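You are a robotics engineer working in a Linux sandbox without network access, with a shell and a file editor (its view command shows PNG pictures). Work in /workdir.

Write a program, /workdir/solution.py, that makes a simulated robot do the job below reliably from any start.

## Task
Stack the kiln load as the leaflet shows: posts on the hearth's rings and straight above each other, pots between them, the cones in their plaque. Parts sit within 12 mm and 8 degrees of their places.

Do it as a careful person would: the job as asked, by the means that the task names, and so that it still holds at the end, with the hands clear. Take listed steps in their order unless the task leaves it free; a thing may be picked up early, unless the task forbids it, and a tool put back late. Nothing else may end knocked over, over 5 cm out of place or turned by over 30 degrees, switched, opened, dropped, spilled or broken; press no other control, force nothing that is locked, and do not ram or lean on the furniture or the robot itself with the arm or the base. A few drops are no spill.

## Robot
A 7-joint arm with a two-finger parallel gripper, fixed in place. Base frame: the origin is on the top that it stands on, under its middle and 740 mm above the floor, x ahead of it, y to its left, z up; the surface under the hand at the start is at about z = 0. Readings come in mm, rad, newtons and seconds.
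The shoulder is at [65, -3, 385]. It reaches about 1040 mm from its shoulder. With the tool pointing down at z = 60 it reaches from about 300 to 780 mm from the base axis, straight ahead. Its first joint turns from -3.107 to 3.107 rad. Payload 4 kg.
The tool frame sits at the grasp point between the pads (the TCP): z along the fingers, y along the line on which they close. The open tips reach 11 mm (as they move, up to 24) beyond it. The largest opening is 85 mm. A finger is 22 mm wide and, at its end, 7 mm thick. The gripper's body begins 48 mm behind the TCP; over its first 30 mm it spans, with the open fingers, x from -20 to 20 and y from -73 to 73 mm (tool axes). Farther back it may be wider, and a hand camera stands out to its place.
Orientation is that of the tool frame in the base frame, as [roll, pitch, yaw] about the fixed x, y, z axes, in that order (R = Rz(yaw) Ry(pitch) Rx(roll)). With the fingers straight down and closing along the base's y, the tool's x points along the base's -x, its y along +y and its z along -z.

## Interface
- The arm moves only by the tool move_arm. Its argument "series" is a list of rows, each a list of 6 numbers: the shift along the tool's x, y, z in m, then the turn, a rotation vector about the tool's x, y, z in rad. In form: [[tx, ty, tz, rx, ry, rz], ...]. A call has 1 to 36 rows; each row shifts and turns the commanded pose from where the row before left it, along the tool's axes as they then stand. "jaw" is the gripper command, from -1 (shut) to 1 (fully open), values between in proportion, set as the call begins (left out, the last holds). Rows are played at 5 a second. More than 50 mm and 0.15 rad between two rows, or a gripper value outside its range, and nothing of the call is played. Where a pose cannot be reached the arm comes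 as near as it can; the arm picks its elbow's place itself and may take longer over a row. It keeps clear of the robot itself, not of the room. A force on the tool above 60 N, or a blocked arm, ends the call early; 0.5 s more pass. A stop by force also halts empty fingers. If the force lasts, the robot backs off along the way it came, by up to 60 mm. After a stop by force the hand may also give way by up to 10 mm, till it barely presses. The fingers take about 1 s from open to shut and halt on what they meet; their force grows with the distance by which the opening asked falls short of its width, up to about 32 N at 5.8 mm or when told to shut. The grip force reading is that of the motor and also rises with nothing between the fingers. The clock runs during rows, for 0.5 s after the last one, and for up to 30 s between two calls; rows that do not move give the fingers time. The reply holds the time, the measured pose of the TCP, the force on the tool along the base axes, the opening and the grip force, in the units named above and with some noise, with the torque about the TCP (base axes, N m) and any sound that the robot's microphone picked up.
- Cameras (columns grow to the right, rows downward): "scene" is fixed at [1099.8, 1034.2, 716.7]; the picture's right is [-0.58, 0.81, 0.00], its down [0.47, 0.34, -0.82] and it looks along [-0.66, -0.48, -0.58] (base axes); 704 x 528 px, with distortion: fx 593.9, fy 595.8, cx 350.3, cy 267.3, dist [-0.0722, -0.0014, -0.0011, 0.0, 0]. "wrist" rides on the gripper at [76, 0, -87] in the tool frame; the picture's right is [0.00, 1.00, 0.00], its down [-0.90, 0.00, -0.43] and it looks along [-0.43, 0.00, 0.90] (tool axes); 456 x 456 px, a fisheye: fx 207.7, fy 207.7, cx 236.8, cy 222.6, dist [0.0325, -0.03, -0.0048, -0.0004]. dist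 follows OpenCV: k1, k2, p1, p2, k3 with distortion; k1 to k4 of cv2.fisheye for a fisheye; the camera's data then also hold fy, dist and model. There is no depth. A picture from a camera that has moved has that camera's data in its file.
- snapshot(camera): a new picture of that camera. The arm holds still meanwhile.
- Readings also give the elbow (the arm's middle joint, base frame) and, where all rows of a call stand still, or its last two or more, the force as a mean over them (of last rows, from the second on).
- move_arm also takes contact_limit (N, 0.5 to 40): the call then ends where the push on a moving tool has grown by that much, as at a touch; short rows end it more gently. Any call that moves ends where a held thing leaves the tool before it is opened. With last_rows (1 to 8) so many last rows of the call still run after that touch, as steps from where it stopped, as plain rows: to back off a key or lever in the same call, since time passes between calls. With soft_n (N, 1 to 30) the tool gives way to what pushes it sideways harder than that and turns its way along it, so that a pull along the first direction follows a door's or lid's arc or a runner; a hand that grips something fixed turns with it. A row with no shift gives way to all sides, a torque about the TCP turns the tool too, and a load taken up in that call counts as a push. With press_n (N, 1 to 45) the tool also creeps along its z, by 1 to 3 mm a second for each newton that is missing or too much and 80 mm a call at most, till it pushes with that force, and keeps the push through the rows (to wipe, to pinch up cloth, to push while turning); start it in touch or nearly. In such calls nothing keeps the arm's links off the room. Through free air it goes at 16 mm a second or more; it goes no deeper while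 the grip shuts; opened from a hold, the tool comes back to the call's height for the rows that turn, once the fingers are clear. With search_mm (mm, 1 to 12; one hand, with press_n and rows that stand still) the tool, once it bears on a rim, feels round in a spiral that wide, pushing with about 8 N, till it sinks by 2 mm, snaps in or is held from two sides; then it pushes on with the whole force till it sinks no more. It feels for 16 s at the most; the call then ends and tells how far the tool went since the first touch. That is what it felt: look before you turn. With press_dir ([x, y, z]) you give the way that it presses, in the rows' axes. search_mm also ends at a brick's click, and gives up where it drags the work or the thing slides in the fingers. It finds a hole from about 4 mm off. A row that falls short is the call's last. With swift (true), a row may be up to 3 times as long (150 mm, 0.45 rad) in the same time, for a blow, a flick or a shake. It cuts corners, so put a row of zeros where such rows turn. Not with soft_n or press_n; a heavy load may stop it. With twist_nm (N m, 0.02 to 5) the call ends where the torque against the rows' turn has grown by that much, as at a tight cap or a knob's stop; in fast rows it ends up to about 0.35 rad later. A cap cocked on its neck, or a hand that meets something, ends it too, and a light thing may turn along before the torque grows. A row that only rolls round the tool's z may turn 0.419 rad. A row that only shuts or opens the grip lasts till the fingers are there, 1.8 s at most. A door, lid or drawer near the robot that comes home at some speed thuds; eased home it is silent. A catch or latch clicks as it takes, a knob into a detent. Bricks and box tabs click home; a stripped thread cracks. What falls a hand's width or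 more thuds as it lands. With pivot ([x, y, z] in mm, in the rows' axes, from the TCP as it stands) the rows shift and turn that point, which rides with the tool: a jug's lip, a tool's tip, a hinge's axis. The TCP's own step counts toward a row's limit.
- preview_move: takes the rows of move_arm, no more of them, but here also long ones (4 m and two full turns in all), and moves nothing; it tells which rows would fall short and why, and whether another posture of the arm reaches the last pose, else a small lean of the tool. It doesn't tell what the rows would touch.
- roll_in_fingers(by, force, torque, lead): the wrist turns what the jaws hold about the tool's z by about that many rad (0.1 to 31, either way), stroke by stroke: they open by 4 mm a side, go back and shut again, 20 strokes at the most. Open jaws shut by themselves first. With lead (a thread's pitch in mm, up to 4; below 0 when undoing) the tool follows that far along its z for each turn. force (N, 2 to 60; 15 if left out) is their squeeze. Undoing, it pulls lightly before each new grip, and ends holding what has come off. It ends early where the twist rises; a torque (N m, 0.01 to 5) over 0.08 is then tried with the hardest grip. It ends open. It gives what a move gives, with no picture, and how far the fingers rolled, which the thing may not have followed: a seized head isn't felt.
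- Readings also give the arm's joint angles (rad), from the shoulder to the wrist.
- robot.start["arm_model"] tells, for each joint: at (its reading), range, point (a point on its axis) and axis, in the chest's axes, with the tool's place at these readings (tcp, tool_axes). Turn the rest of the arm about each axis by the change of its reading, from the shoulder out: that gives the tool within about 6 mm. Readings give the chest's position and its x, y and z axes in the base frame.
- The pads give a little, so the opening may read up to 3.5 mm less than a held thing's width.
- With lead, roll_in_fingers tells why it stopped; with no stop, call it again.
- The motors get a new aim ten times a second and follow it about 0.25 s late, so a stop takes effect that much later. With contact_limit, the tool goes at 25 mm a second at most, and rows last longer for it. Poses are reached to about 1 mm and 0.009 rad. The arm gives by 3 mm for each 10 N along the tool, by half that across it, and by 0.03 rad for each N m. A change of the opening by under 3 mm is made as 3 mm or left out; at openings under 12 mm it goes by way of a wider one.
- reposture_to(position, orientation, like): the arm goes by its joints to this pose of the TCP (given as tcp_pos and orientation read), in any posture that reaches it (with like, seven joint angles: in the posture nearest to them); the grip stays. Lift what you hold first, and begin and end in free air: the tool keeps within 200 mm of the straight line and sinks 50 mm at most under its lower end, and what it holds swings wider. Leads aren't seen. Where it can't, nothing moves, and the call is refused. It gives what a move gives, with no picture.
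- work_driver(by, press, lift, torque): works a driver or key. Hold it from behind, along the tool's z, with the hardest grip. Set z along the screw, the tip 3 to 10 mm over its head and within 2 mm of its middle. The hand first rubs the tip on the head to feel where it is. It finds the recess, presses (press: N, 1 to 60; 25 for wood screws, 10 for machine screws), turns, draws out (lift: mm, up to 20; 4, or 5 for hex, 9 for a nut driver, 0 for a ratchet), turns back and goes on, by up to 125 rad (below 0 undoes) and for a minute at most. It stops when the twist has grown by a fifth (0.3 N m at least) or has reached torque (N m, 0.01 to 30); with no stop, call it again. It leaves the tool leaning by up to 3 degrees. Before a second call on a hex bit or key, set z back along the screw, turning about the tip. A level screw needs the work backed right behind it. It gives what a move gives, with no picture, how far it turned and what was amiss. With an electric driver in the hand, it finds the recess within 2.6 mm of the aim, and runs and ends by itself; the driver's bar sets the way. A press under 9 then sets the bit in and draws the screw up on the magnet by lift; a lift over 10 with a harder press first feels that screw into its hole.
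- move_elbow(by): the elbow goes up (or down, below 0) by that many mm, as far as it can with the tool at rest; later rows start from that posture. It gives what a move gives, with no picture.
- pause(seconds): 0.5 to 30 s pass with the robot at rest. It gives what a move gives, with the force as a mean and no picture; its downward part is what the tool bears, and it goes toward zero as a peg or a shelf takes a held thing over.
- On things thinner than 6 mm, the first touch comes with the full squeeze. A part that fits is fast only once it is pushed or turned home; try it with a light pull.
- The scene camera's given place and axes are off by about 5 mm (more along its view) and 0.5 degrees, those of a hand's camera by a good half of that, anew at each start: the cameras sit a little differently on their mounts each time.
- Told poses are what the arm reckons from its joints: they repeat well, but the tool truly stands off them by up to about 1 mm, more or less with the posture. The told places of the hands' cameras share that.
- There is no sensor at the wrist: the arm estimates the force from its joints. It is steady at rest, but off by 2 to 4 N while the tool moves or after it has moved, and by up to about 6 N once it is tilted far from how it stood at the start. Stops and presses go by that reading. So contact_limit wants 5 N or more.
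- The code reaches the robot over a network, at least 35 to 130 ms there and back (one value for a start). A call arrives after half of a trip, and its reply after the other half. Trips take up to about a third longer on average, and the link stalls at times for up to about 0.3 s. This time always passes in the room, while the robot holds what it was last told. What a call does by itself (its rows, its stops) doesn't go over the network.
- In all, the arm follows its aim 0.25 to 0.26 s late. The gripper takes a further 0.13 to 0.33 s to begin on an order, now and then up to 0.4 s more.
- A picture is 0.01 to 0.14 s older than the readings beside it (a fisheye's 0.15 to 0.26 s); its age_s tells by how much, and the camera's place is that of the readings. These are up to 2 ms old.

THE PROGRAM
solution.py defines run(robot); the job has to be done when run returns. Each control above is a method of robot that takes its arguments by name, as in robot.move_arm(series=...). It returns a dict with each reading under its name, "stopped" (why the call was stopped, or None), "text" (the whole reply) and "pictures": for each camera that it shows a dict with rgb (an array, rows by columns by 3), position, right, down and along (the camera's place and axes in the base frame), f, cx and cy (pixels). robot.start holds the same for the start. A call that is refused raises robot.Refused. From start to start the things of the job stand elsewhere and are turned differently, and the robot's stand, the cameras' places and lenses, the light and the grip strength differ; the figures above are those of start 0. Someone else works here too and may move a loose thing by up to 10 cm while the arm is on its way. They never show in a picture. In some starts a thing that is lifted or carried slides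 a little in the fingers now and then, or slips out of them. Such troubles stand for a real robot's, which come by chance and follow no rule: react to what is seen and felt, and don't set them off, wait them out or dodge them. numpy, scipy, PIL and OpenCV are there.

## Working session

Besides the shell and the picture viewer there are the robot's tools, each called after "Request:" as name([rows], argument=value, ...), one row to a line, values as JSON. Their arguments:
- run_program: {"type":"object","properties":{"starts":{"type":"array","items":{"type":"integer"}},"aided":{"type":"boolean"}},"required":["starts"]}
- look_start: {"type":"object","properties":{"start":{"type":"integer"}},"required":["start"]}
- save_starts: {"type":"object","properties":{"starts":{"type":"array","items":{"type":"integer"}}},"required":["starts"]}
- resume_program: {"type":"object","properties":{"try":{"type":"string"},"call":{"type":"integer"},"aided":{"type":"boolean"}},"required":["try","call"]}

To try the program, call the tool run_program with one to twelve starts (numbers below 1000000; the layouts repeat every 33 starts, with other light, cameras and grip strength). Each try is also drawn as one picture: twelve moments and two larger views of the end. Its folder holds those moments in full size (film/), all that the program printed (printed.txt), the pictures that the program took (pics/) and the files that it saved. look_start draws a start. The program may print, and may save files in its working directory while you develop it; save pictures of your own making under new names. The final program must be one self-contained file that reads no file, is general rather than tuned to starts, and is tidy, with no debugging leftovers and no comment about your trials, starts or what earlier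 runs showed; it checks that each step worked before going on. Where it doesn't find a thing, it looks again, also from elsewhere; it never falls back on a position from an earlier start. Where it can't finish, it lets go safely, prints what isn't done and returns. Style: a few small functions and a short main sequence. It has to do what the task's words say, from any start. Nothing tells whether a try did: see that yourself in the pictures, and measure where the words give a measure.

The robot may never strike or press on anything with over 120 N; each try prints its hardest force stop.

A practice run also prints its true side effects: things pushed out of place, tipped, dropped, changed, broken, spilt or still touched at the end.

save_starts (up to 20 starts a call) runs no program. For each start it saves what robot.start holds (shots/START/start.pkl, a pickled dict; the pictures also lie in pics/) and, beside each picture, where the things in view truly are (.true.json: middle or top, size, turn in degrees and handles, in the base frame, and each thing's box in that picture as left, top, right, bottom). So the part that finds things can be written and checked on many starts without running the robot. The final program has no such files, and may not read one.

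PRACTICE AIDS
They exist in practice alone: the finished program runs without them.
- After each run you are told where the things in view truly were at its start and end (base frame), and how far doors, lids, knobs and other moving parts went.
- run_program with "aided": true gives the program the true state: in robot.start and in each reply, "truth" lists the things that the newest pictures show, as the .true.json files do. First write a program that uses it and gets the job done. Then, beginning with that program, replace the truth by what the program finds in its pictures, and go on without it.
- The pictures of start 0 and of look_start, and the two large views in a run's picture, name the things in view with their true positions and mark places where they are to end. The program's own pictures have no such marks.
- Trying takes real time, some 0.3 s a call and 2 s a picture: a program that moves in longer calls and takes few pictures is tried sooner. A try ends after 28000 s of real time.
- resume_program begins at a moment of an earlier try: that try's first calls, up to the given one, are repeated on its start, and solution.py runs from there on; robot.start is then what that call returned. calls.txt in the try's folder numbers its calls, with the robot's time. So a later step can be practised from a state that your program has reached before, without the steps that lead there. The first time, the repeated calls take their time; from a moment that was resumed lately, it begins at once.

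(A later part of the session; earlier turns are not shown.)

```bash
cd /workdir && md5sum solution.py tmp/final_v12.py && cat build.sh && wc -l src/* && cat src/c_see.py
```

```text
779bc1911dad65f3eb5708085a95092d  solution.py
779bc1911dad65f3eb5708085a95092d  tmp/final_v12.py
#!/bin/bash
# kiln.py: for offline work; solution.py: with the recorder, or without the DEV lines if "final" is given
cat src/[a-z]_*.py src/devsay.py > kiln.py
if [ "$1" = final ]; then cat src/[a-z]_*.py | grep -v '# DEV$' > solution.py; else cat src/[a-z]_*.py src/rec.py > solution.py; fi
   67 src/a_geom.py
  177 src/b_parts.py
  301 src/c_see.py
  129 src/d_arm.py
    3 src/devsay.py
  181 src/e_plan.py
   14 src/exp_head.py
  384 src/f_job.py
   51 src/rec.py
 1307 total

# ---------------------------------------------------------------- seeing

def sample(image, pixels, border=cv2.BORDER_REPLICATE):
    grid = np.atleast_3d(pixels).astype(np.float32) if pixels.ndim == 3 else pixels[None].astype(np.float32)
    values = cv2.remap(image, grid, None, cv2.INTER_LINEAR, borderMode=border)
    return values if pixels.ndim == 3 else values[0]


def edge_directions(image, noise):
    """Cosine and sine of twice the direction across the edges, fading out where there is only noise."""
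    gx, gy = (cv2.Sobel(image, cv2.CV_32F, *order, scale=1 / 8) for order in ((1, 0), (0, 1)))
    xx, xy, yy = (gx * gx).sum(2), (gx * gy).sum(2), (gy * gy).sum(2)
    return np.dstack([xx - yy, 2 * xy]) / (xx + yy + noise ** 2)[..., None]


class Camera:
    """What is learnt about a camera: how it sits on its mount, and its colour cast."""

    def __init__(self):
        self.offset, self.cast = np.eye(4), np.zeros(2)


class View:
    """One picture, with the hand masked out."""

    def __init__(self, picture, camera, tool=None, opening=0.0):
        self.camera, self.fisheye, self.dist = camera, picture["model"] == "fisheye", picture["dist"]
        self.focal, self.centre = np.array([picture["f"], picture["fy"]]), np.array([picture["cx"], picture["cy"]])
        self.told = shift(*picture["position"])
        self.told[:3, :3] = np.transpose([picture["right"], picture["down"], picture["along"]])
        light = np.log(cv2.GaussianBlur(picture["rgb"].astype(np.float32), (0, 0), 0.7) + 8)
        self.tints = cv2.GaussianBlur(light[..., ::2] - light[..., 1:2], (0, 0), 0.5)
        self.image = np.dstack([light.mean(2), 2 * self.tints])
        self.edges = edge_directions(self.image, 0.025)
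        rows, columns = np.indices(self.image.shape[:2])
        self.glare = np.float32(np.clip((np.median(picture["rgb"], axis=2) - 185) / 30, 0, 1))
        self.blank = np.float32(cv2.erode(picture["rgb"].min(2), np.ones((5, 5))) > 246)
        self.clear = np.ones(rows.shape, np.float32)
        if self.fisheye:
            self.clear[np.hypot(columns - self.centre[0], rows - self.centre[1]) > len(rows) / 2 - 5] = 0
            balls = hand_balls(opening)
            centres = apply(tool, balls[balls[:, 2] > -95, :3])
            sizes = self.focal[0] * balls[balls[:, 2] > -95, 3] / norm(centres - self.pose[:3, 3], axis=1)
            for pixel, size in zip(self.project(centres), sizes):
                cv2.circle(self.clear, [int(v) for v in pixel], int(size + 6), 0, -1)

    @property
    def pose(self):
        return self.told @ self.camera.offset

    def project(self, points):
        local = apply(inv(self.pose), points)
        k, flat = self.dist, local[..., :2]
        if self.fisheye:
            angle = np.minimum(np.arctan2(norm(flat, axis=-1), local[..., 2]), 1.4)[..., None]
            return unit(flat) * angle * np.polyval([*k[::-1], 1], angle ** 2) * self.focal + self.centre
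        flat = np.clip(flat / np.maximum(local[..., 2:], 1), -1, 1)
        square = (flat ** 2).sum(-1, keepdims=True)
        return flat * np.polyval([k[1], k[0], 1], square) * self.focal + self.centre

    def below(self, level, things):
        """The view of what is below the level, with the things masked out where they stand higher."""
        view, highs = copy(self), [thing.corners[thing.corners[:, 2] > level] for thing in things if thing.top > level]
        view.clear = self.clear.copy()
        for corners in highs:
            cv2.fillConvexPoly(view.clear, cv2.convexHull(np.int32(self.project(corners).round())), 0)
        return view

    def shows(self, pixels):
        return sample(self.clear, pixels, cv2.BORDER_CONSTANT) > 0.99

    def likeness(self, kind, pixels):
        """How well the colour at these pixels suits the kind, from 0 to 1. Glare suits every kind a little."""
        miss = sample(self.tints, pixels) - self.camera.cast - kind.tint
        along = miss @ unit(np.array(kind.tint))
        spread = 0.08 + 0.4 * norm(kind.tint)
        off = (along / spread) ** 2 + ((miss ** 2).sum(-1) - along ** 2) / (0.45 * spread) ** 2
        return np.maximum(np.exp(-off / 2), 0.4 * sample(self.glare, pixels))


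def outline(thing, view):
    """Points and tangents along a thing's silhouette, its near end's edge and its marks, where the view shows them."""
    rings, eye = thing.kind.rings, apply(inv(thing.pose), view.pose[:3, 3])
    corners = rings.reshape(-1, 3)
    axes = np.linalg.svd([corners.mean(0) - eye])[2]
    rays = (corners - eye) @ axes.T
    hull = cv2.convexHull((rays[:, 1:] / rays[:, :1]).astype(np.float32) * 1000, returnPoints=False).ravel()
    keep = np.abs(hull // rings.shape[1] - np.roll(hull, 1) // rings.shape[1]) <= 1
    loops = [thing.kind.rim, *thing.kind.marks] if eye[2] > thing.kind.height else [rings[0]] * int(eye[2] < 0)
    starts = np.vstack([corners[hull][keep], *loops])
    ways = np.vstack([corners[np.roll(hull, 1)][keep], *(np.roll(loop, 1, 0) for loop in loops)]) - starts
    pixels = view.project(apply(thing.pose, [starts, starts + ways]))
    ends = np.cumsum(norm(pixels[1] - pixels[0], axis=1) + 1e-6)
    count = int(np.clip(ends[-1] / 2, 8, 160))
    index, part = np.divmod(np.interp((np.arange(count) + 0.5) / count * ends[-1], [0, *ends], range(len(ends) + 1)), 1)
    index = index.astype(int)
    points = apply(thing.pose, starts[index] + ways[index] * part[:, None])
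    pixels = view.project(points)
    normals = unit(view.project(points + unit(ways[index]) @ thing.pose[:3, :3].T) - pixels)[:, ::-1] * [1, -1]
    shown = view.shows(pixels) & (sample(view.blank, pixels) < 0.5)
    return points[shown], pixels[shown], normals[shown], shown.mean()


def edge_misses(thing, view, reach):
    """For each outline point: how many pixels the nearest edge is off, and how that changes with the point."""
    points, pixels, normals, _ = outline(thing, view)
    if len(points) < 4:
        return np.zeros((0, 3)), np.zeros((0, 3)), np.zeros(0)
    steps = np.arange(-reach - 0.75, reach + 0.8, 0.25)
    profile = sample(view.image, pixels[:, None] + normals[:, None] * steps[:, None])
    slope = norm(profile[:, 6:] - profile[:, :-6], axis=2)
    left, mid, right = slope[:, :-2], slope[:, 1:-1], slope[:, 2:]
    peaks = np.sqrt(mid) * (mid >= left) * (mid >= right) * (mid > 0.03) * np.exp(-(steps[4:-4] / reach) ** 2)
    rows, best = np.arange(len(points)), peaks.argmax(1)
    a, b, c = left[rows, best], mid[rows, best], right[rows, best]
    misses = steps[4:-4][best] + 0.125 * (a - c) / np.minimum(a - 2 * b + c, -1e-9)
    slopes = ((view.project(points + np.eye(3)[:, None] * 0.1) - pixels) * normals).sum(2).T / 0.1
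    found = peaks.max(1) > 0
    return points[found], slopes[found], misses[found]


def adjust(things, views, freedom, frame=None, camera_freedom=np.zeros(6), reaches=(6, 5, 4, 3, 2, 2, 1.5)):
    """Fits the things' outlines to the edges in the views.

    freedom tells how far each may shift (mm) and turn (rad) along the axes of the frame, by default
    the base's axes at its middle. With camera_freedom the camera's place on its mount is fitted too."""
    scales = np.r_[camera_freedom, np.tile(freedom, len(things))]
    total = np.zeros(len(scales))
    for reach in reaches:
        frames = [shift(*thing.middle) if frame is None else frame for thing in things]
        matrix, vector = np.eye(len(scales)), -total
        for (i, thing), view in product(enumerate(things, 1), views):
            points, slopes, misses = edge_misses(thing, view, reach)
            rows = np.zeros((len(points), len(scales)))
            for column, about, sign in ((0, view.pose, -1), (6 * i, frames[i - 1], 1)):
                moments = np.cross(points - about[:3, 3], slopes)
                rows[:, column:column + 6] = sign * np.c_[slopes @ about[:3, :3], moments @ about[:3, :3]]
            weighted = (rows * scales).T / (1 + (3 * misses / reach) ** 2)
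            matrix += weighted @ (rows * scales)
            vector += weighted @ misses
        step = np.linalg.solve(matrix, vector)
        total += step
        moves = [shift(*part[:3]) @ spin(part[3:]) for part in (step * scales).reshape(-1, 6)]
        views[0].camera.offset = views[0].camera.offset @ moves[0]
        for thing, about, move in zip(things, frames, moves[1:]):
            thing.pose = about @ move @ inv(about) @ thing.pose


def match(thing, views):
    """How well the views bear a thing out: by its edges, by its colour, and how much of it they show."""
    sums = np.zeros(3)
    for view in views:
        _, pixels, normals, share = outline(thing, view)
        if share > 0.3:
            x, y = normals.T
            edges = (sample(view.edges, pixels) * np.c_[x * x - y * y, 2 * x * y]).sum(1)
            inner = view.project(thing.middle) * 0.4 + pixels * 0.6
            sums += share * np.array([edges.mean(), view.likeness(thing.kind, inner).mean(), 1])
    return (*sums[:2] / max(sums[2], 1e-6), sums[2])


def likely_places(kind, views, area, level, count):
    """Upright poses at which the views, seen from above, show the edge of the kind's top and its colour."""
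    cell = 2.0 if kind.radius < 40 else 4.0
    low, high = np.array(area[0]), np.array(area[1])
    grid = low + np.dstack(np.meshgrid(*(np.arange(0, span, cell) for span in high - low)))
    yaws = np.arange(0, kind.repeat or 1, 400 / kind.radius)
    scores, weights = np.zeros((len(yaws), *grid.shape[:2])), 0.3
    for view in views:
        top, body = (view.project(np.dstack([grid, np.full(grid.shape[:2], level + part * kind.height)]))
                     for part in (1, 0.4))
        shown = view.shows(top).astype(np.float32)
        edges = edge_directions(sample(view.image, top), 0.025) * shown[..., None]
        likeness, size = view.likeness(kind, body).astype(np.float32) * view.shows(body), 0.5 * kind.radius / cell
        blobs = cv2.GaussianBlur(likeness, (0, 0), min(size, 5)) - cv2.GaussianBlur(likeness, (0, 0), 2.2 * size)
        rims = [rim_scores(edges, apply(turn("z", yaw), kind.rim)[:, :2] / cell) for yaw in yaws]
        scores = scores + np.array([cv2.dilate(rim + blobs, np.ones((3, 3))) for rim in rims]) * shown
        weights = weights + shown
    best, poses = cv2.GaussianBlur((scores / weights).max(0), (0, 0), 1), []
    for _ in range(count):
        row, column = np.unravel_index(best.argmax(), best.shape)
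        poses.append(shift(*grid[row, column], level) @ turn("z", yaws[scores[:, row, column].argmax()]))
        cv2.circle(best, (int(column), int(row)), int(max(kind.radius / 2, 20) / cell), -1, -1)
    return poses


def rim_scores(edges, polygon):
    """At each cell, how well the edge directions round it follow the polygon."""
    half = int(np.abs(polygon).max()) + 2
    template = np.zeros((2 * half + 1, 2 * half + 1, 2), np.float32)
    for a, b in zip(polygon, np.roll(polygon, 1, 0)):
        angle = 2 * np.radians(bearing(b - a) + 90)
        cv2.line(template, *(np.round([a, b]).astype(int) + half).tolist(), (np.cos(angle), np.sin(angle)))
    template /= max(norm(template, axis=2).sum(), 30)
    return sum(cv2.filter2D(edges[..., i], -1, template[..., i], borderType=cv2.BORDER_CONSTANT) for i in (0, 1))


def freedom(kind, rise=0.0, tilt=0.0):
    """How far a standing thing may shift and turn in a fit."""
    return np.array([20, 20, rise, tilt, tilt, 0.4 if kind.repeat or tilt else 0])


def quality(thing, views):
    edges, colour, shown = match(thing, views)
    return edges * min(1.0, colour / 0.4) * min(1.0, shown / 0.5)


def best_fit(kind, poses, views, free, frame=None):
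    things = [Thing(kind, pose) for pose in poses]
    for thing in things:
        adjust([thing], views, free, frame, reaches=(5, 5, 4, 3, 2, 1.5))
    return max(things, key=lambda thing: quality(thing, views))


def resting(kind, pose, floor):
    """The pose let down till the part bears on the floor, or on what that stands on."""
    points = apply(pose, np.linspace(kind.rings * [0, 0, 1], kind.rings, 5).reshape(-1, 3))
    return shift(z=(np.where(floor.under(points, -3), floor.top, floor.pose[2, 3]) - points[:, 2]).max()) @ pose


def tipped(kind, middle, yaw, tilt, floor):
    return resting(kind, shift(*middle) @ turn("z", yaw) @ turn("x", tilt) @ shift(z=-kind.height / 2), floor)


def standing(kind, pose, views, floor):
    """The best fit of a part near the pose: upright, or leaning or upside down if that suits the views better."""
    poses = [resting(kind, pose @ turn("z", yaw), floor) for yaw in range(0, 120 if kind in CONES else 1, 30)]
    thing = Thing(kind, resting(kind, best_fit(kind, poses, views, freedom(kind)).pose, floor))
    if not kind.leans or not 0.15 < quality(thing, views) < 0.85:
        return thing
    poses = [tipped(kind, thing.middle, yaw, kind.leans, floor) for yaw in range(0, 360, 30)]
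    poses += [thing.pose @ kind.flip] * bool(kind.mouth)
    other = best_fit(kind, poses, views, freedom(kind, rise=3, tilt=0.2))
    return other if lean(other.pose) > 12 and quality(other, views) > quality(thing, views) + 0.06 else thing


def lying(kind, pose, views, floor):
    """The best fit of a part that lies about along the pose's y."""
    poses = [tipped(kind, pose[:3, 3], bearing(pose[:3, 0]) + yaw, kind.lies, floor) for yaw in (0, -15, 15, 180)]
    return best_fit(kind, poses, views, freedom(kind, rise=2, tilt=0.2))


def find_parts(kind, count, views, floors, known):
    """Up to count parts of a kind on or beside the floors, other than the things already known."""
    def is_new(thing, others):
        return all(other.distance(thing.middle) > 3 for other in others)

    def best(least):
        chosen = []
        for thing in sorted(merit, key=merit.get, reverse=True):
            chosen += [thing] * bool(merit[thing] > least and is_new(thing, known + chosen))
        return chosen[:count]

    merit, least = {}, 0.42 if kind in CONES else 0.52
    parts = [thing for thing in known if thing.kind in PARTS]
    for (shape, fit), floor in product([(kind, standing)] + [(kind.fallen(), lying)] * bool(kind.lies), floors):
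        if len(best(least + 0.2)) == count:
            break
        masked = [view.below(floor.top + 0.7 * shape.height, parts) for view in views]
        margin, spare = (110, 12) if floor.top < BOARD + 1 else (kind.radius + 10, 2)
        area = floor.corners.min(0)[:2] - margin, floor.corners.max(0)[:2] + margin
        for pose in likely_places(shape, masked, area, floor.top, count + spare):
            guess = Thing(shape, pose)
            if is_new(guess, known) and match(guess, masked)[1] > 0.15 and len(best(least + 0.2)) < count:
                thing = fit(kind, pose, masked, floor)
                merit[thing] = quality(thing, masked) - 0.1 * thing.fallen
                say('      guess', kind.name, fit.__name__, thing.middle, round(lean(thing.pose)), round(quality(thing, masked), 2)) if merit[thing] > 0.3 else 0  # DEV
    return best(least)


def find_hearth(views):
    """The hearth, turned so that its board lies round it as the views show; or None."""
    places = likely_places(HEARTH, views, [(-300, -900), (1000, 900)], BOARD, 3)
    hearth = best_fit(HEARTH, [pose @ turn("z", yaw) for pose in places for yaw in (0, 60)], views, freedom(HEARTH))
    poses = [hearth.pose @ turn("z", yaw) for yaw in range(0, 360, 60)]
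    boards = [ware_board(pose)[0] for pose in poses]
    for board in boards:
        adjust([board], views, freedom(HEARTH))
    edges = [match(board, views)[0] for board in boards]
    say('   board', np.array(edges), match(hearth, views)[0])  # DEV
    return Thing(HEARTH, poses[np.argmax(edges)]) if min(max(edges), match(hearth, views)[0]) > 0.35 else None


def find_leaflet(views, hearth):
    """The white sheet that leans behind the board, by its being bluer than the table round it."""
    rim = np.array([*product(range(-200, 201, 20), [0], [0]), *product((-210, 210), [0], range(10, 290, 14))])
    inward = np.array([(-np.sign(x), 0, 0) if z else (0, 0, 1) for x, _, z in rim]) * 10
    stands = np.array([hearth.pose @ turn("z", yaw) @ turn("x", 30) for yaw in range(-36, 37, 4)])
    offsets = np.array([(x, y, -BOARD) for x in range(-450, 451, 15) for y in range(-330, -100, 10)])
    offsets = offsets @ hearth.pose[:3, :3].T
    borders = [np.array([apply(stand, rim + side * inward) for stand in stands])[:, None] + offsets[:, None]
               for side in (1, -1)]
    scores = 0
    for view in views:
        inner, outer = (view.project(border.reshape(-1, len(rim), 3)) for border in borders)
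        steps = (sample(view.image, inner) - sample(view.image, outer)) @ [0.5, -0.25, 0.5]
        scores = scores + (np.clip(steps, -0.25, 0.25) * view.shows(inner) * view.shows(outer)).sum(1)
    best = zip(*np.divmod(np.argsort(-scores)[:8], len(offsets)))
    return best_fit(LEAFLET, [shift(*offsets[j]) @ stands[i] for i, j in best], views, np.array([20, 20, 0, 0, 0, 0.2]))
```

```bash
cd /workdir && cat src/f_job.py
```

```text
# ---------------------------------------------------------------- keeping track

OVERHEAD = (0, -20, 90, 0)      # the hand's x, y, heading and tilt, from the hearth
LOOKOUTS = [[(-230, 0, 100, 0), (-60, 150, 10, 0), OVERHEAD, (210, 10, 45, 15)],
            [(-300, 100, 60, 0), (-150, -40, 150, 0), (60, 120, 45, 15), (260, -80, 0, 15)]]
CLEAR_FIT = 0.7                 # a fit that is good enough to show that a part has shifted
CAMERA_FREEDOM = np.array([3, 3, 3, 0.006, 0.006, 0.006])


def fills(thing, place):
    """Whether the thing sits well at the place."""
    offset, repeat = inv(place.pose) @ thing.pose, thing.kind.repeat
    twist = np.radians((bearing(offset[:3, 0]) + repeat / 2) % repeat - repeat / 2) if repeat else 0
    return thing.kind is place.kind and thing.upright and max(norm(offset[:3, 3]), abs(twist) * thing.kind.radius) < 6


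def refit(thing, views, trust=0.0):
    """Brings a thing's pose up to date if the fit is better than trust. False if the views show it to be gone."""
    kind, views = thing.kind, [view for view in views if unit(view.pose[:3, 3] - thing.middle)[2] > 0.35]
    if match(thing, views)[2] < 0.5:
        return True
    free = freedom(kind) if thing.upright else freedom(kind, rise=2, tilt=0.1)
    guesses = [thing.pose @ turn("z", yaw) for yaw in ((0, -20, 20) if kind in CONES else (0,))]
    seen = best_fit(kind, guesses, views, free)
    edges = match(seen, views)[0]
    if edges < 0.8:
        guesses = [step @ pose for step in ring_of_shifts(9) for pose in guesses]
        other = best_fit(kind, guesses + [seen.pose @ kind.flip] * bool(kind.mouth), views, free)
        seen = other if quality(other, views) > max(edges + 0.15, 0.6) else seen
    say('   refit', thing.kind.name, (seen.pose - thing.pose)[:3, 3], round(np.degrees(norm(rotvec(inv(thing.pose) @ seen.pose))), 1), np.array(match(seen, views)), seen.pose[:3, 3])  # DEV
    least = 0.3 if kind in CONES else 0.45
    if quality(seen, views) > max(least, trust):
        thing.pose = seen.pose
    return quality(seen, views) > least


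class Bench:
    """The robot at its work, with what it knows of the things round it."""

    def __init__(self, robot):
        self.robot, self.arm, self.camera = robot, Arm(robot), Camera()
        self.fixtures, self.things, self.load = [TABLE, *ROBOT_STAND], [], []
        self.hearth = self.board = self.blocks = None

    def scenery(self, without=None):
        return self.fixtures + [thing for thing in self.things if thing is not without]

    def undone(self):
        return [place for place in self.load if not any(fills(thing, place) for thing in self.things)]

    def loose(self):
        return [thing for thing in self.things if not any(fills(thing, place) for place in self.load)]

    def look(self):
        picture = self.robot.snapshot(camera="wrist")["pictures"]["wrist"]
        say('   picture', self.robot.count, 't', self.arm.reading['clock'])  # DEV
        return View(picture, self.camera, self.arm.measured, self.arm.width)

    def look_at_scene(self):
        return View(self.robot.snapshot(camera="scene")["pictures"]["scene"], Camera())

    def travel(self, goal, opening=0, carried=None):
        """Goes over everything to above the goal, with the carried thing or with room to open the fingers."""
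        arm = self.arm
        balls = (load_balls(arm.width, carried.kind, inv(carried.pose) @ arm.pose) if carried
                 else load_balls(max(arm.width, opening)))
        way = route(arm, arm.joints[4], arm.pose, goal, balls, self.scenery(carried))
        if way is None:
            raise Trouble("no free way")
        raised, (first, *postures) = way
        if apart(raised, arm.pose) > 1:
            arm.go(raised)
        for posture in [first] * int(np.abs(first - arm.joints).max() > 0.4) + postures:
            arm.swing(posture)

    def survey(self, lookouts):
        views = []
        for x, y, heading, tilt in lookouts:
            with suppress(Trouble):
                self.travel(self.hearth.pose @ shift(x, y, 260) @ aim(heading, tilt), opening=85)
                self.arm.go(self.arm.pose, opening=85)
                views.append(self.look())
        return views

    def locate_hearth(self, scene, view):
        """By the scene camera's picture; else by a new one, or by the wrist camera from one side to the other."""
        hearth = find_hearth([scene]) or find_hearth([self.look_at_scene()])
        views = [view]
        for heading in () if hearth else (75, 45, 15):
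            self.travel(turn("z", heading) @ shift(500, 0, 380) @ aim(0))
            self.arm.go(self.arm.pose)
            views.append(self.look())
        self.hearth = hearth or find_hearth(views)
        if self.hearth is None:
            raise Trouble("the hearth was not found")

    def calibrate(self, views):
        """Fits the hearth to the wrist camera's views, and with it how that camera sits. False if they disagree."""
        guesses = [shift(x, y) @ self.hearth.pose for x, y in product(range(-45, 46, 15), repeat=2)]
        self.camera.offset = np.eye(4)
        self.hearth = best_fit(HEARTH, guesses, views, freedom(HEARTH))
        adjust([self.hearth], views, freedom(HEARTH), camera_freedom=CAMERA_FREEDOM, reaches=(6, 5, 4, 3, 2, 2))
        say('calibrated', self.hearth.pose[:3, 3], np.array(match(self.hearth, views)))  # DEV
        return match(self.hearth, views)[0] > 0.62

    def get_bearings(self):
        """Finds the hearth and the leaflet, learns how the wrist camera sits, and finds the parts."""
        scene = View(self.robot.start["pictures"]["scene"], Camera())
        views = [View(self.robot.start["pictures"]["wrist"], self.camera, self.arm.measured, self.arm.width)]
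        self.arm.get_ready()
        self.locate_hearth(scene, views[0])
        room_for_leaflet = fixture(box(800, 250, 265), self.hearth.pose @ shift(0, -350, -BOARD))
        self.fixtures += [room_for_leaflet, back_wall(self.hearth.pose)]
        for lookouts in LOOKOUTS:
            views += self.survey(lookouts)
            if self.calibrate(views):
                break
        else:
            raise Trouble("the hearth was not made out clearly")
        self.furnish(views, scene)
        self.take_stock(views)
        adjust([self.hearth, *(thing for thing in self.things if thing.upright)], views, freedom(HEARTH),
               camera_freedom=CAMERA_FREEDOM, reaches=(3, 2, 2, 1.5, 1.5))
        self.furnish(views, scene)
        say('hearth', self.hearth.pose[:3, 3], bearing(self.hearth.pose[:3, 0]), 'camera', self.camera.offset[:3, 3], rotvec(self.camera.offset) * 1000, self.camera.cast)  # DEV
        self.account_for_all(views)

    def furnish(self, views, scene):
        """Sets out what goes with the hearth, and takes the light's colour from the board."""
        self.board, *self.blocks = ware_board(self.hearth.pose)
        leaflet, wall = find_leaflet(views + [scene], self.hearth), back_wall(self.hearth.pose)
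        self.fixtures = [TABLE, *ROBOT_STAND, self.hearth, self.board, *self.blocks, leaflet, wall]
        self.load = kiln_load(self.hearth.pose)
        points = apply(self.board.pose, list(product(range(-420, 421, 20), range(-150, 151, 20), [BOARD])))
        tints = [sample(view.tints, view.project(points))[view.shows(view.project(points))] for view in views]
        self.camera.cast = np.median(np.vstack(tints), axis=0) - BOARD_TINT

    def showing(self, thing, views):
        """The views in which nothing stands before the thing."""
        top = apply(thing.pose, (0, 0, 0.8 * thing.kind.height))
        return [view for view in views if not any(other.distance(np.linspace(top, view.pose[:3, 3], 60)).min() < 3
                                                  for other in self.scenery(thing))]

    def top_of(self, base):
        """The base, or the highest shelf over it."""
        shelves = [thing for thing in self.things if thing.kind is SHELF and base.under(thing.middle)]
        return max([base, *shelves], key=lambda thing: thing.top)

    def floors(self, kind):
        """What a loose part of the kind may be on. Posts and sockets count as a small floor for the part due there."""
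        raised = self.blocks if kind is SHELF else [self.top_of(base) for base in (self.hearth, *self.blocks)]
        due = [place for place in self.undone()[:1] if place.kind is kind and kind in (SHELF, *CONES)]
        return [self.board, *raised, *(fixture(box(50, 50, 0.1), place.pose) for place in due)]

    def take_stock(self, views):
        """Checks the parts that are built in, and finds the others anew."""
        loose = self.loose()
        self.things = [thing for thing in self.things
                       if thing not in loose and refit(thing, self.showing(thing, views), CLEAR_FIT)]
        for kind in PARTS:
            missing = kind.count - sum(thing.kind is kind for thing in self.things)
            for thing in find_parts(kind, missing, views, self.floors(kind), self.scenery()) if missing else []:
                say('   found', kind.name, thing.middle, round(lean(thing.pose)), round(quality(thing, views), 2))  # DEV
                self.things.append(thing)

    def account_for_all(self, views=None):
        """Takes stock, and again from elsewhere if a part is missing."""
        views = views or self.survey(LOOKOUTS[0])
        self.take_stock(views)
        if len(self.things) < len(self.load):
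            with suppress(Trouble):
                self.arm.get_ready()
            self.take_stock(views + self.survey(LOOKOUTS[1]))

    def check(self, view):
        """Makes sure that the parts nearby which the view shows are still where they were."""
        for thing in self.things:
            if norm(thing.middle - view.pose[:3, 3]) < 300 and self.showing(thing, [view]):
                edges, _, shown = match(thing, [view])
                if shown > 0.8 and edges < 0.25 and not refit(thing, [view], CLEAR_FIT):
                    raise Trouble(f"a {thing.kind.name} has moved")


# ---------------------------------------------------------------- choosing what to do

def free_spots(bench, thing):
    """A few spots on the board with room for the thing, near it and within easy reach."""
    points = apply(bench.board.pose, list(product(range(-400, 401, 40), range(-120, 121, 40), [BOARD + 20])))
    room = np.min([other.distance(points) for other in bench.scenery() if other.top > BOARD + 1], axis=0)
    room -= thing.kind.radius
    costs = norm(points - thing.middle, axis=1) + 2 * np.maximum(norm(points, axis=1) - 650, 0)
    costs += 1000 * (room < 20) - 4 * np.minimum(room, 60)
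    spots = []
    for _ in range(5):
        best = points[np.argmin(costs)]
        spots.append(np.r_[best[:2], BOARD])
        costs[norm(points - best, axis=1) < 110] = np.inf
    return spots


def places_aside(bench, thing):
    """Free places for a part: upright on the board or on a block; for a fallen one also stages on its way there."""
    kind, spots = thing.kind, free_spots(bench, thing)
    on_blocks = [block.pose @ turn("z", yaw) @ shift(0, 15, bench.top_of(block).top - BOARD)
                 for block, yaw in product(bench.blocks, range(0, 360, 90))
                 if all(other.kind is SHELF or not block.under(other.middle) for other in bench.things)]
    stages = [(yaw, kind.lies) for yaw in (90, 20, 160) if thing.inverted]
    stages += [(-90, lean(thing.pose))] * int(thing.fallen)
    laid = [tipped(kind, spot, bearing(spot) + yaw, tilt, bench.board) for yaw, tilt in stages for spot in spots]
    return [Thing(kind, pose) for pose in [shift(*spot) for spot in spots] + on_blocks + laid]


def choose_move(bench, skip):
    """The leaflet's next step if it can be done; else a part is stood up or put aside to make way for it."""
    place, loose = bench.undone()[0], bench.loose()
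    if place.kind in CONES:
        sockets = apply(next(thing for thing in bench.things if thing.kind is PLAQUE).pose, SOCKETS)[:, :2]
        place.pose[:2, 3] = min(sockets, key=lambda socket: norm(socket - place.pose[:2, 3]))
    strays = [thing for thing in loose if bench.hearth.under(thing.middle)]
    wanted = strays or [thing for thing in loose if thing.kind is place.kind]
    if place.kind is SHELF:
        wanted = sorted(wanted, key=lambda shelf: norm(shelf.middle))[-1:]
    ready = [thing for thing in wanted if thing.kind is place.kind and not thing.fallen]
    say('STEP', place.kind.name, place.pose[:3, 3], len(strays), len(wanted), len(ready))  # DEV
    move = plan_move(bench.arm, ready, place, bench.scenery(), skip)
    neighbours = [other for thing in wanted for other in (bench.things if strays else loose)
                  if other.distance(thing.corners).min() < 50 and other.top > thing.corners[:, 2].min() + 5]
    aside = (plan_move(bench.arm, [thing], spot, bench.scenery(), skip) for thing in dict.fromkeys(wanted + neighbours)
             if thing.kind is not SHELF for spot in places_aside(bench, thing))
    move = move or next(filter(None, aside), None)
    if move is None:
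        raise Trouble(f"no {place.kind.name} was found that can be brought to its place")
    return move


# ---------------------------------------------------------------- the job

def take_aim(bench, move, poses):
    """Looks at the part from the poses and shifts the grasp to suit. False if the hand has no room there."""
    thing, expected, views = move.thing, move.thing.pose, []
    for pose in poses:
        bench.arm.go(pose, step=20, opening=move.hold.opening)
        views.append(bench.look())
    if not refit(thing, views):
        raise Trouble(f"the {thing.kind.name} is not where it was")
    bench.check(views[-1])
    move.grasp = thing.pose @ inv(expected) @ move.grasp
    ways = np.array([move.grasp, *way_out(move.grasp)])
    return gaps(ways, hand_balls(move.hold.opening), bench.scenery(thing)).min() > 0


def square_up(arm, move):
    """A cone caught askew keeps the fingers wider apart. It is gripped anew, turned the way that narrows them."""
    yaw = 5
    for _ in range(4):
        width = arm.width
        if not 0.3 < width - move.hold.width < 4:
            return
        arm.go(opening=move.hold.opening)
        move.grasp = move.thing.pose @ turn("z", yaw) @ inv(move.thing.pose) @ move.grasp
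        arm.go(move.grasp)
        arm.play([], opening=0)
        say('   squared', yaw, width, arm.width)  # DEV
        yaw = yaw if arm.width < width else -yaw


def pick_up(bench, move):
    """Closes in on the part, grips it and lifts it off. False if the move has to be planned anew."""
    arm, thing, hold, hover = bench.arm, move.thing, move.hold, way_out(move.grasp)[-1]
    bench.travel(hover, opening=hold.opening)
    beside = [] if thing.upright else [shift(z=18) @ hover @ shift(y=side) for side in (-35, 35)]
    if not take_aim(bench, move, [pose for pose in beside if arm.slack(arm.postures(pose[None])) > 0.1] or [hover]):
        return False
    arm.go(way_out(move.grasp)[-1])
    if not take_aim(bench, move, way_out(move.grasp)[:1]):
        return False
    arm.go(way_out(move.grasp)[0], move.grasp, step=5, contact_limit=10)
    arm.play([], opening=0)
    if thing.kind in CONES:
        square_up(arm, move)
    say('   grip', arm.width, arm.reading['grip_force'], arm.reading['ft_force'], (inv(move.grasp) @ arm.measured)[:3, 3])  # DEV
    if thing.kind is not SHELF and abs(arm.width - hold.width) > 4:
        arm.go(opening=hold.opening)
        raise Trouble(f"the fingers missed the {thing.kind.name}")
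    arm.go(*lift_off(thing, move.grasp), step=15)
    thing.pose = arm.pose @ inv(hold.carrying)
    say('   lifted', arm.width, arm.reading['mean force'])  # DEV
    DROP(bench, move, 'lifted')  # DEV
    return True


def lower(arm, kind, release):
    """Lowers the held part till it stands. A cone is tried here and there till it goes deeper than its socket's rim."""
    arm.go(shift(z=ABOVE) @ release)
    goals, rim = [release], 6.5
    if kind in CONES and release[2, 3] > CARRY_LEVEL:
        goals += [step @ release for step in (*ring_of_shifts(1.3), np.eye(4), *ring_of_shifts(2.6))]
    for goal in goals:
        if goal is not release:
            arm.go(shift(z=9) @ arm.pose, shift(z=arm.pose[2, 3] + 9 - goal[2, 3]) @ goal)
        touched = arm.feel_down(shift(z=-6 if kind is SHELF else -12) @ goal)
        height = (arm.measured - release)[2, 3]
        rim = max(rim, height)
        say('   touch', (arm.measured - release)[:3, 3], arm.reading['ft_force'], touched, arm.width)  # DEV
        if kind is SHELF and arm.holding and height < 6:
            return arm.go(release)
        if touched and arm.holding and (len(goals) == 1 or height < rim - 3.5):
            return None
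    raise Trouble(f"the {kind.name} did not come to stand")


def check_grip(arm, move):
    if abs(arm.width - move.hold.width) > 4:
        raise Trouble(f"the {move.thing.kind.name} is not held as it should be")


def set_down(bench, move):
    """Carries the part to its place, lets go once it stands there, and looks at it."""
    arm, thing = bench.arm, move.thing
    check_grip(arm, move)
    bench.travel(shift(z=ABOVE) @ move.release, carried=thing)
    DROP(bench, move, 'carried')  # DEV
    check_grip(arm, move)
    lower(arm, thing.kind, move.release)
    arm.go(opening=move.hold.release)
    thing.pose = move.goal
    near, hover = way_out(arm.pose)
    arm.go(near, near, hover, step=20)
    for view in bench.survey([OVERHEAD]) if thing.kind is SHELF else [bench.look()]:
        if not refit(thing, [view], CLEAR_FIT * (thing.kind in CONES)):
            raise Trouble(f"the {thing.kind.name} is not where it was put")
        bench.check(view)


def let_go(bench, move):
    """Puts back what the fingers still hold, and backs off."""
    arm = bench.arm
    if arm.holding:
        move.thing.pose = arm.pose @ inv(move.hold.carrying)
        with suppress(Trouble):
            bench.travel(lift_off(move.thing, move.grasp)[-1], carried=move.thing)
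    if arm.holding:
        arm.feel_down(shift(z=-arm.pose[2, 3]) @ arm.pose)
        arm.play([], opening=move.hold.opening)
    arm.play(through([arm.pose, *way_out(arm.pose)], 20))


def build(bench):
    """Does move after move; after trouble it takes stock, and gives up if that keeps happening."""
    troubles = 0
    for _ in range(2 * len(bench.load)):
        move = None
        try:
            move = choose_move(bench, skip=5 * max(troubles - 1, 0))
            say('   from', move.thing.kind.name, move.thing.pose[:3, 3], 'to', move.goal[:3, 3], 'tilt', round(180 - lean(move.grasp)), round(180 - lean(move.release)), 'width', move.hold.width)  # DEV
            if pick_up(bench, move):
                set_down(bench, move)
                troubles = 0
            if not bench.undone():
                bench.take_stock(bench.survey(LOOKOUTS[0][1::-1]))
        except Trouble as trouble:
            troubles += 1
            print(f"Looking again: {trouble}.")
            say('TROUBLE', trouble, bench.robot.count)  # DEV
            if move:
                let_go(bench, move)
            bench.account_for_all()
        if troubles > 4 or not bench.undone():
            return


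def run(robot):
    robot = Recorder(robot); np.set_printoptions(precision=2, suppress=True, linewidth=200)  # DEV
    bench = Bench(robot)
    try:
        bench.get_bearings()
        build(bench)
    except Trouble as trouble:
        print(f"Not begun: {trouble}.")
    else:
        missing = ", ".join(place.kind.name for place in bench.undone())
        print(f"Not in place: {missing}." if missing else "The kiln load is stacked.")
```

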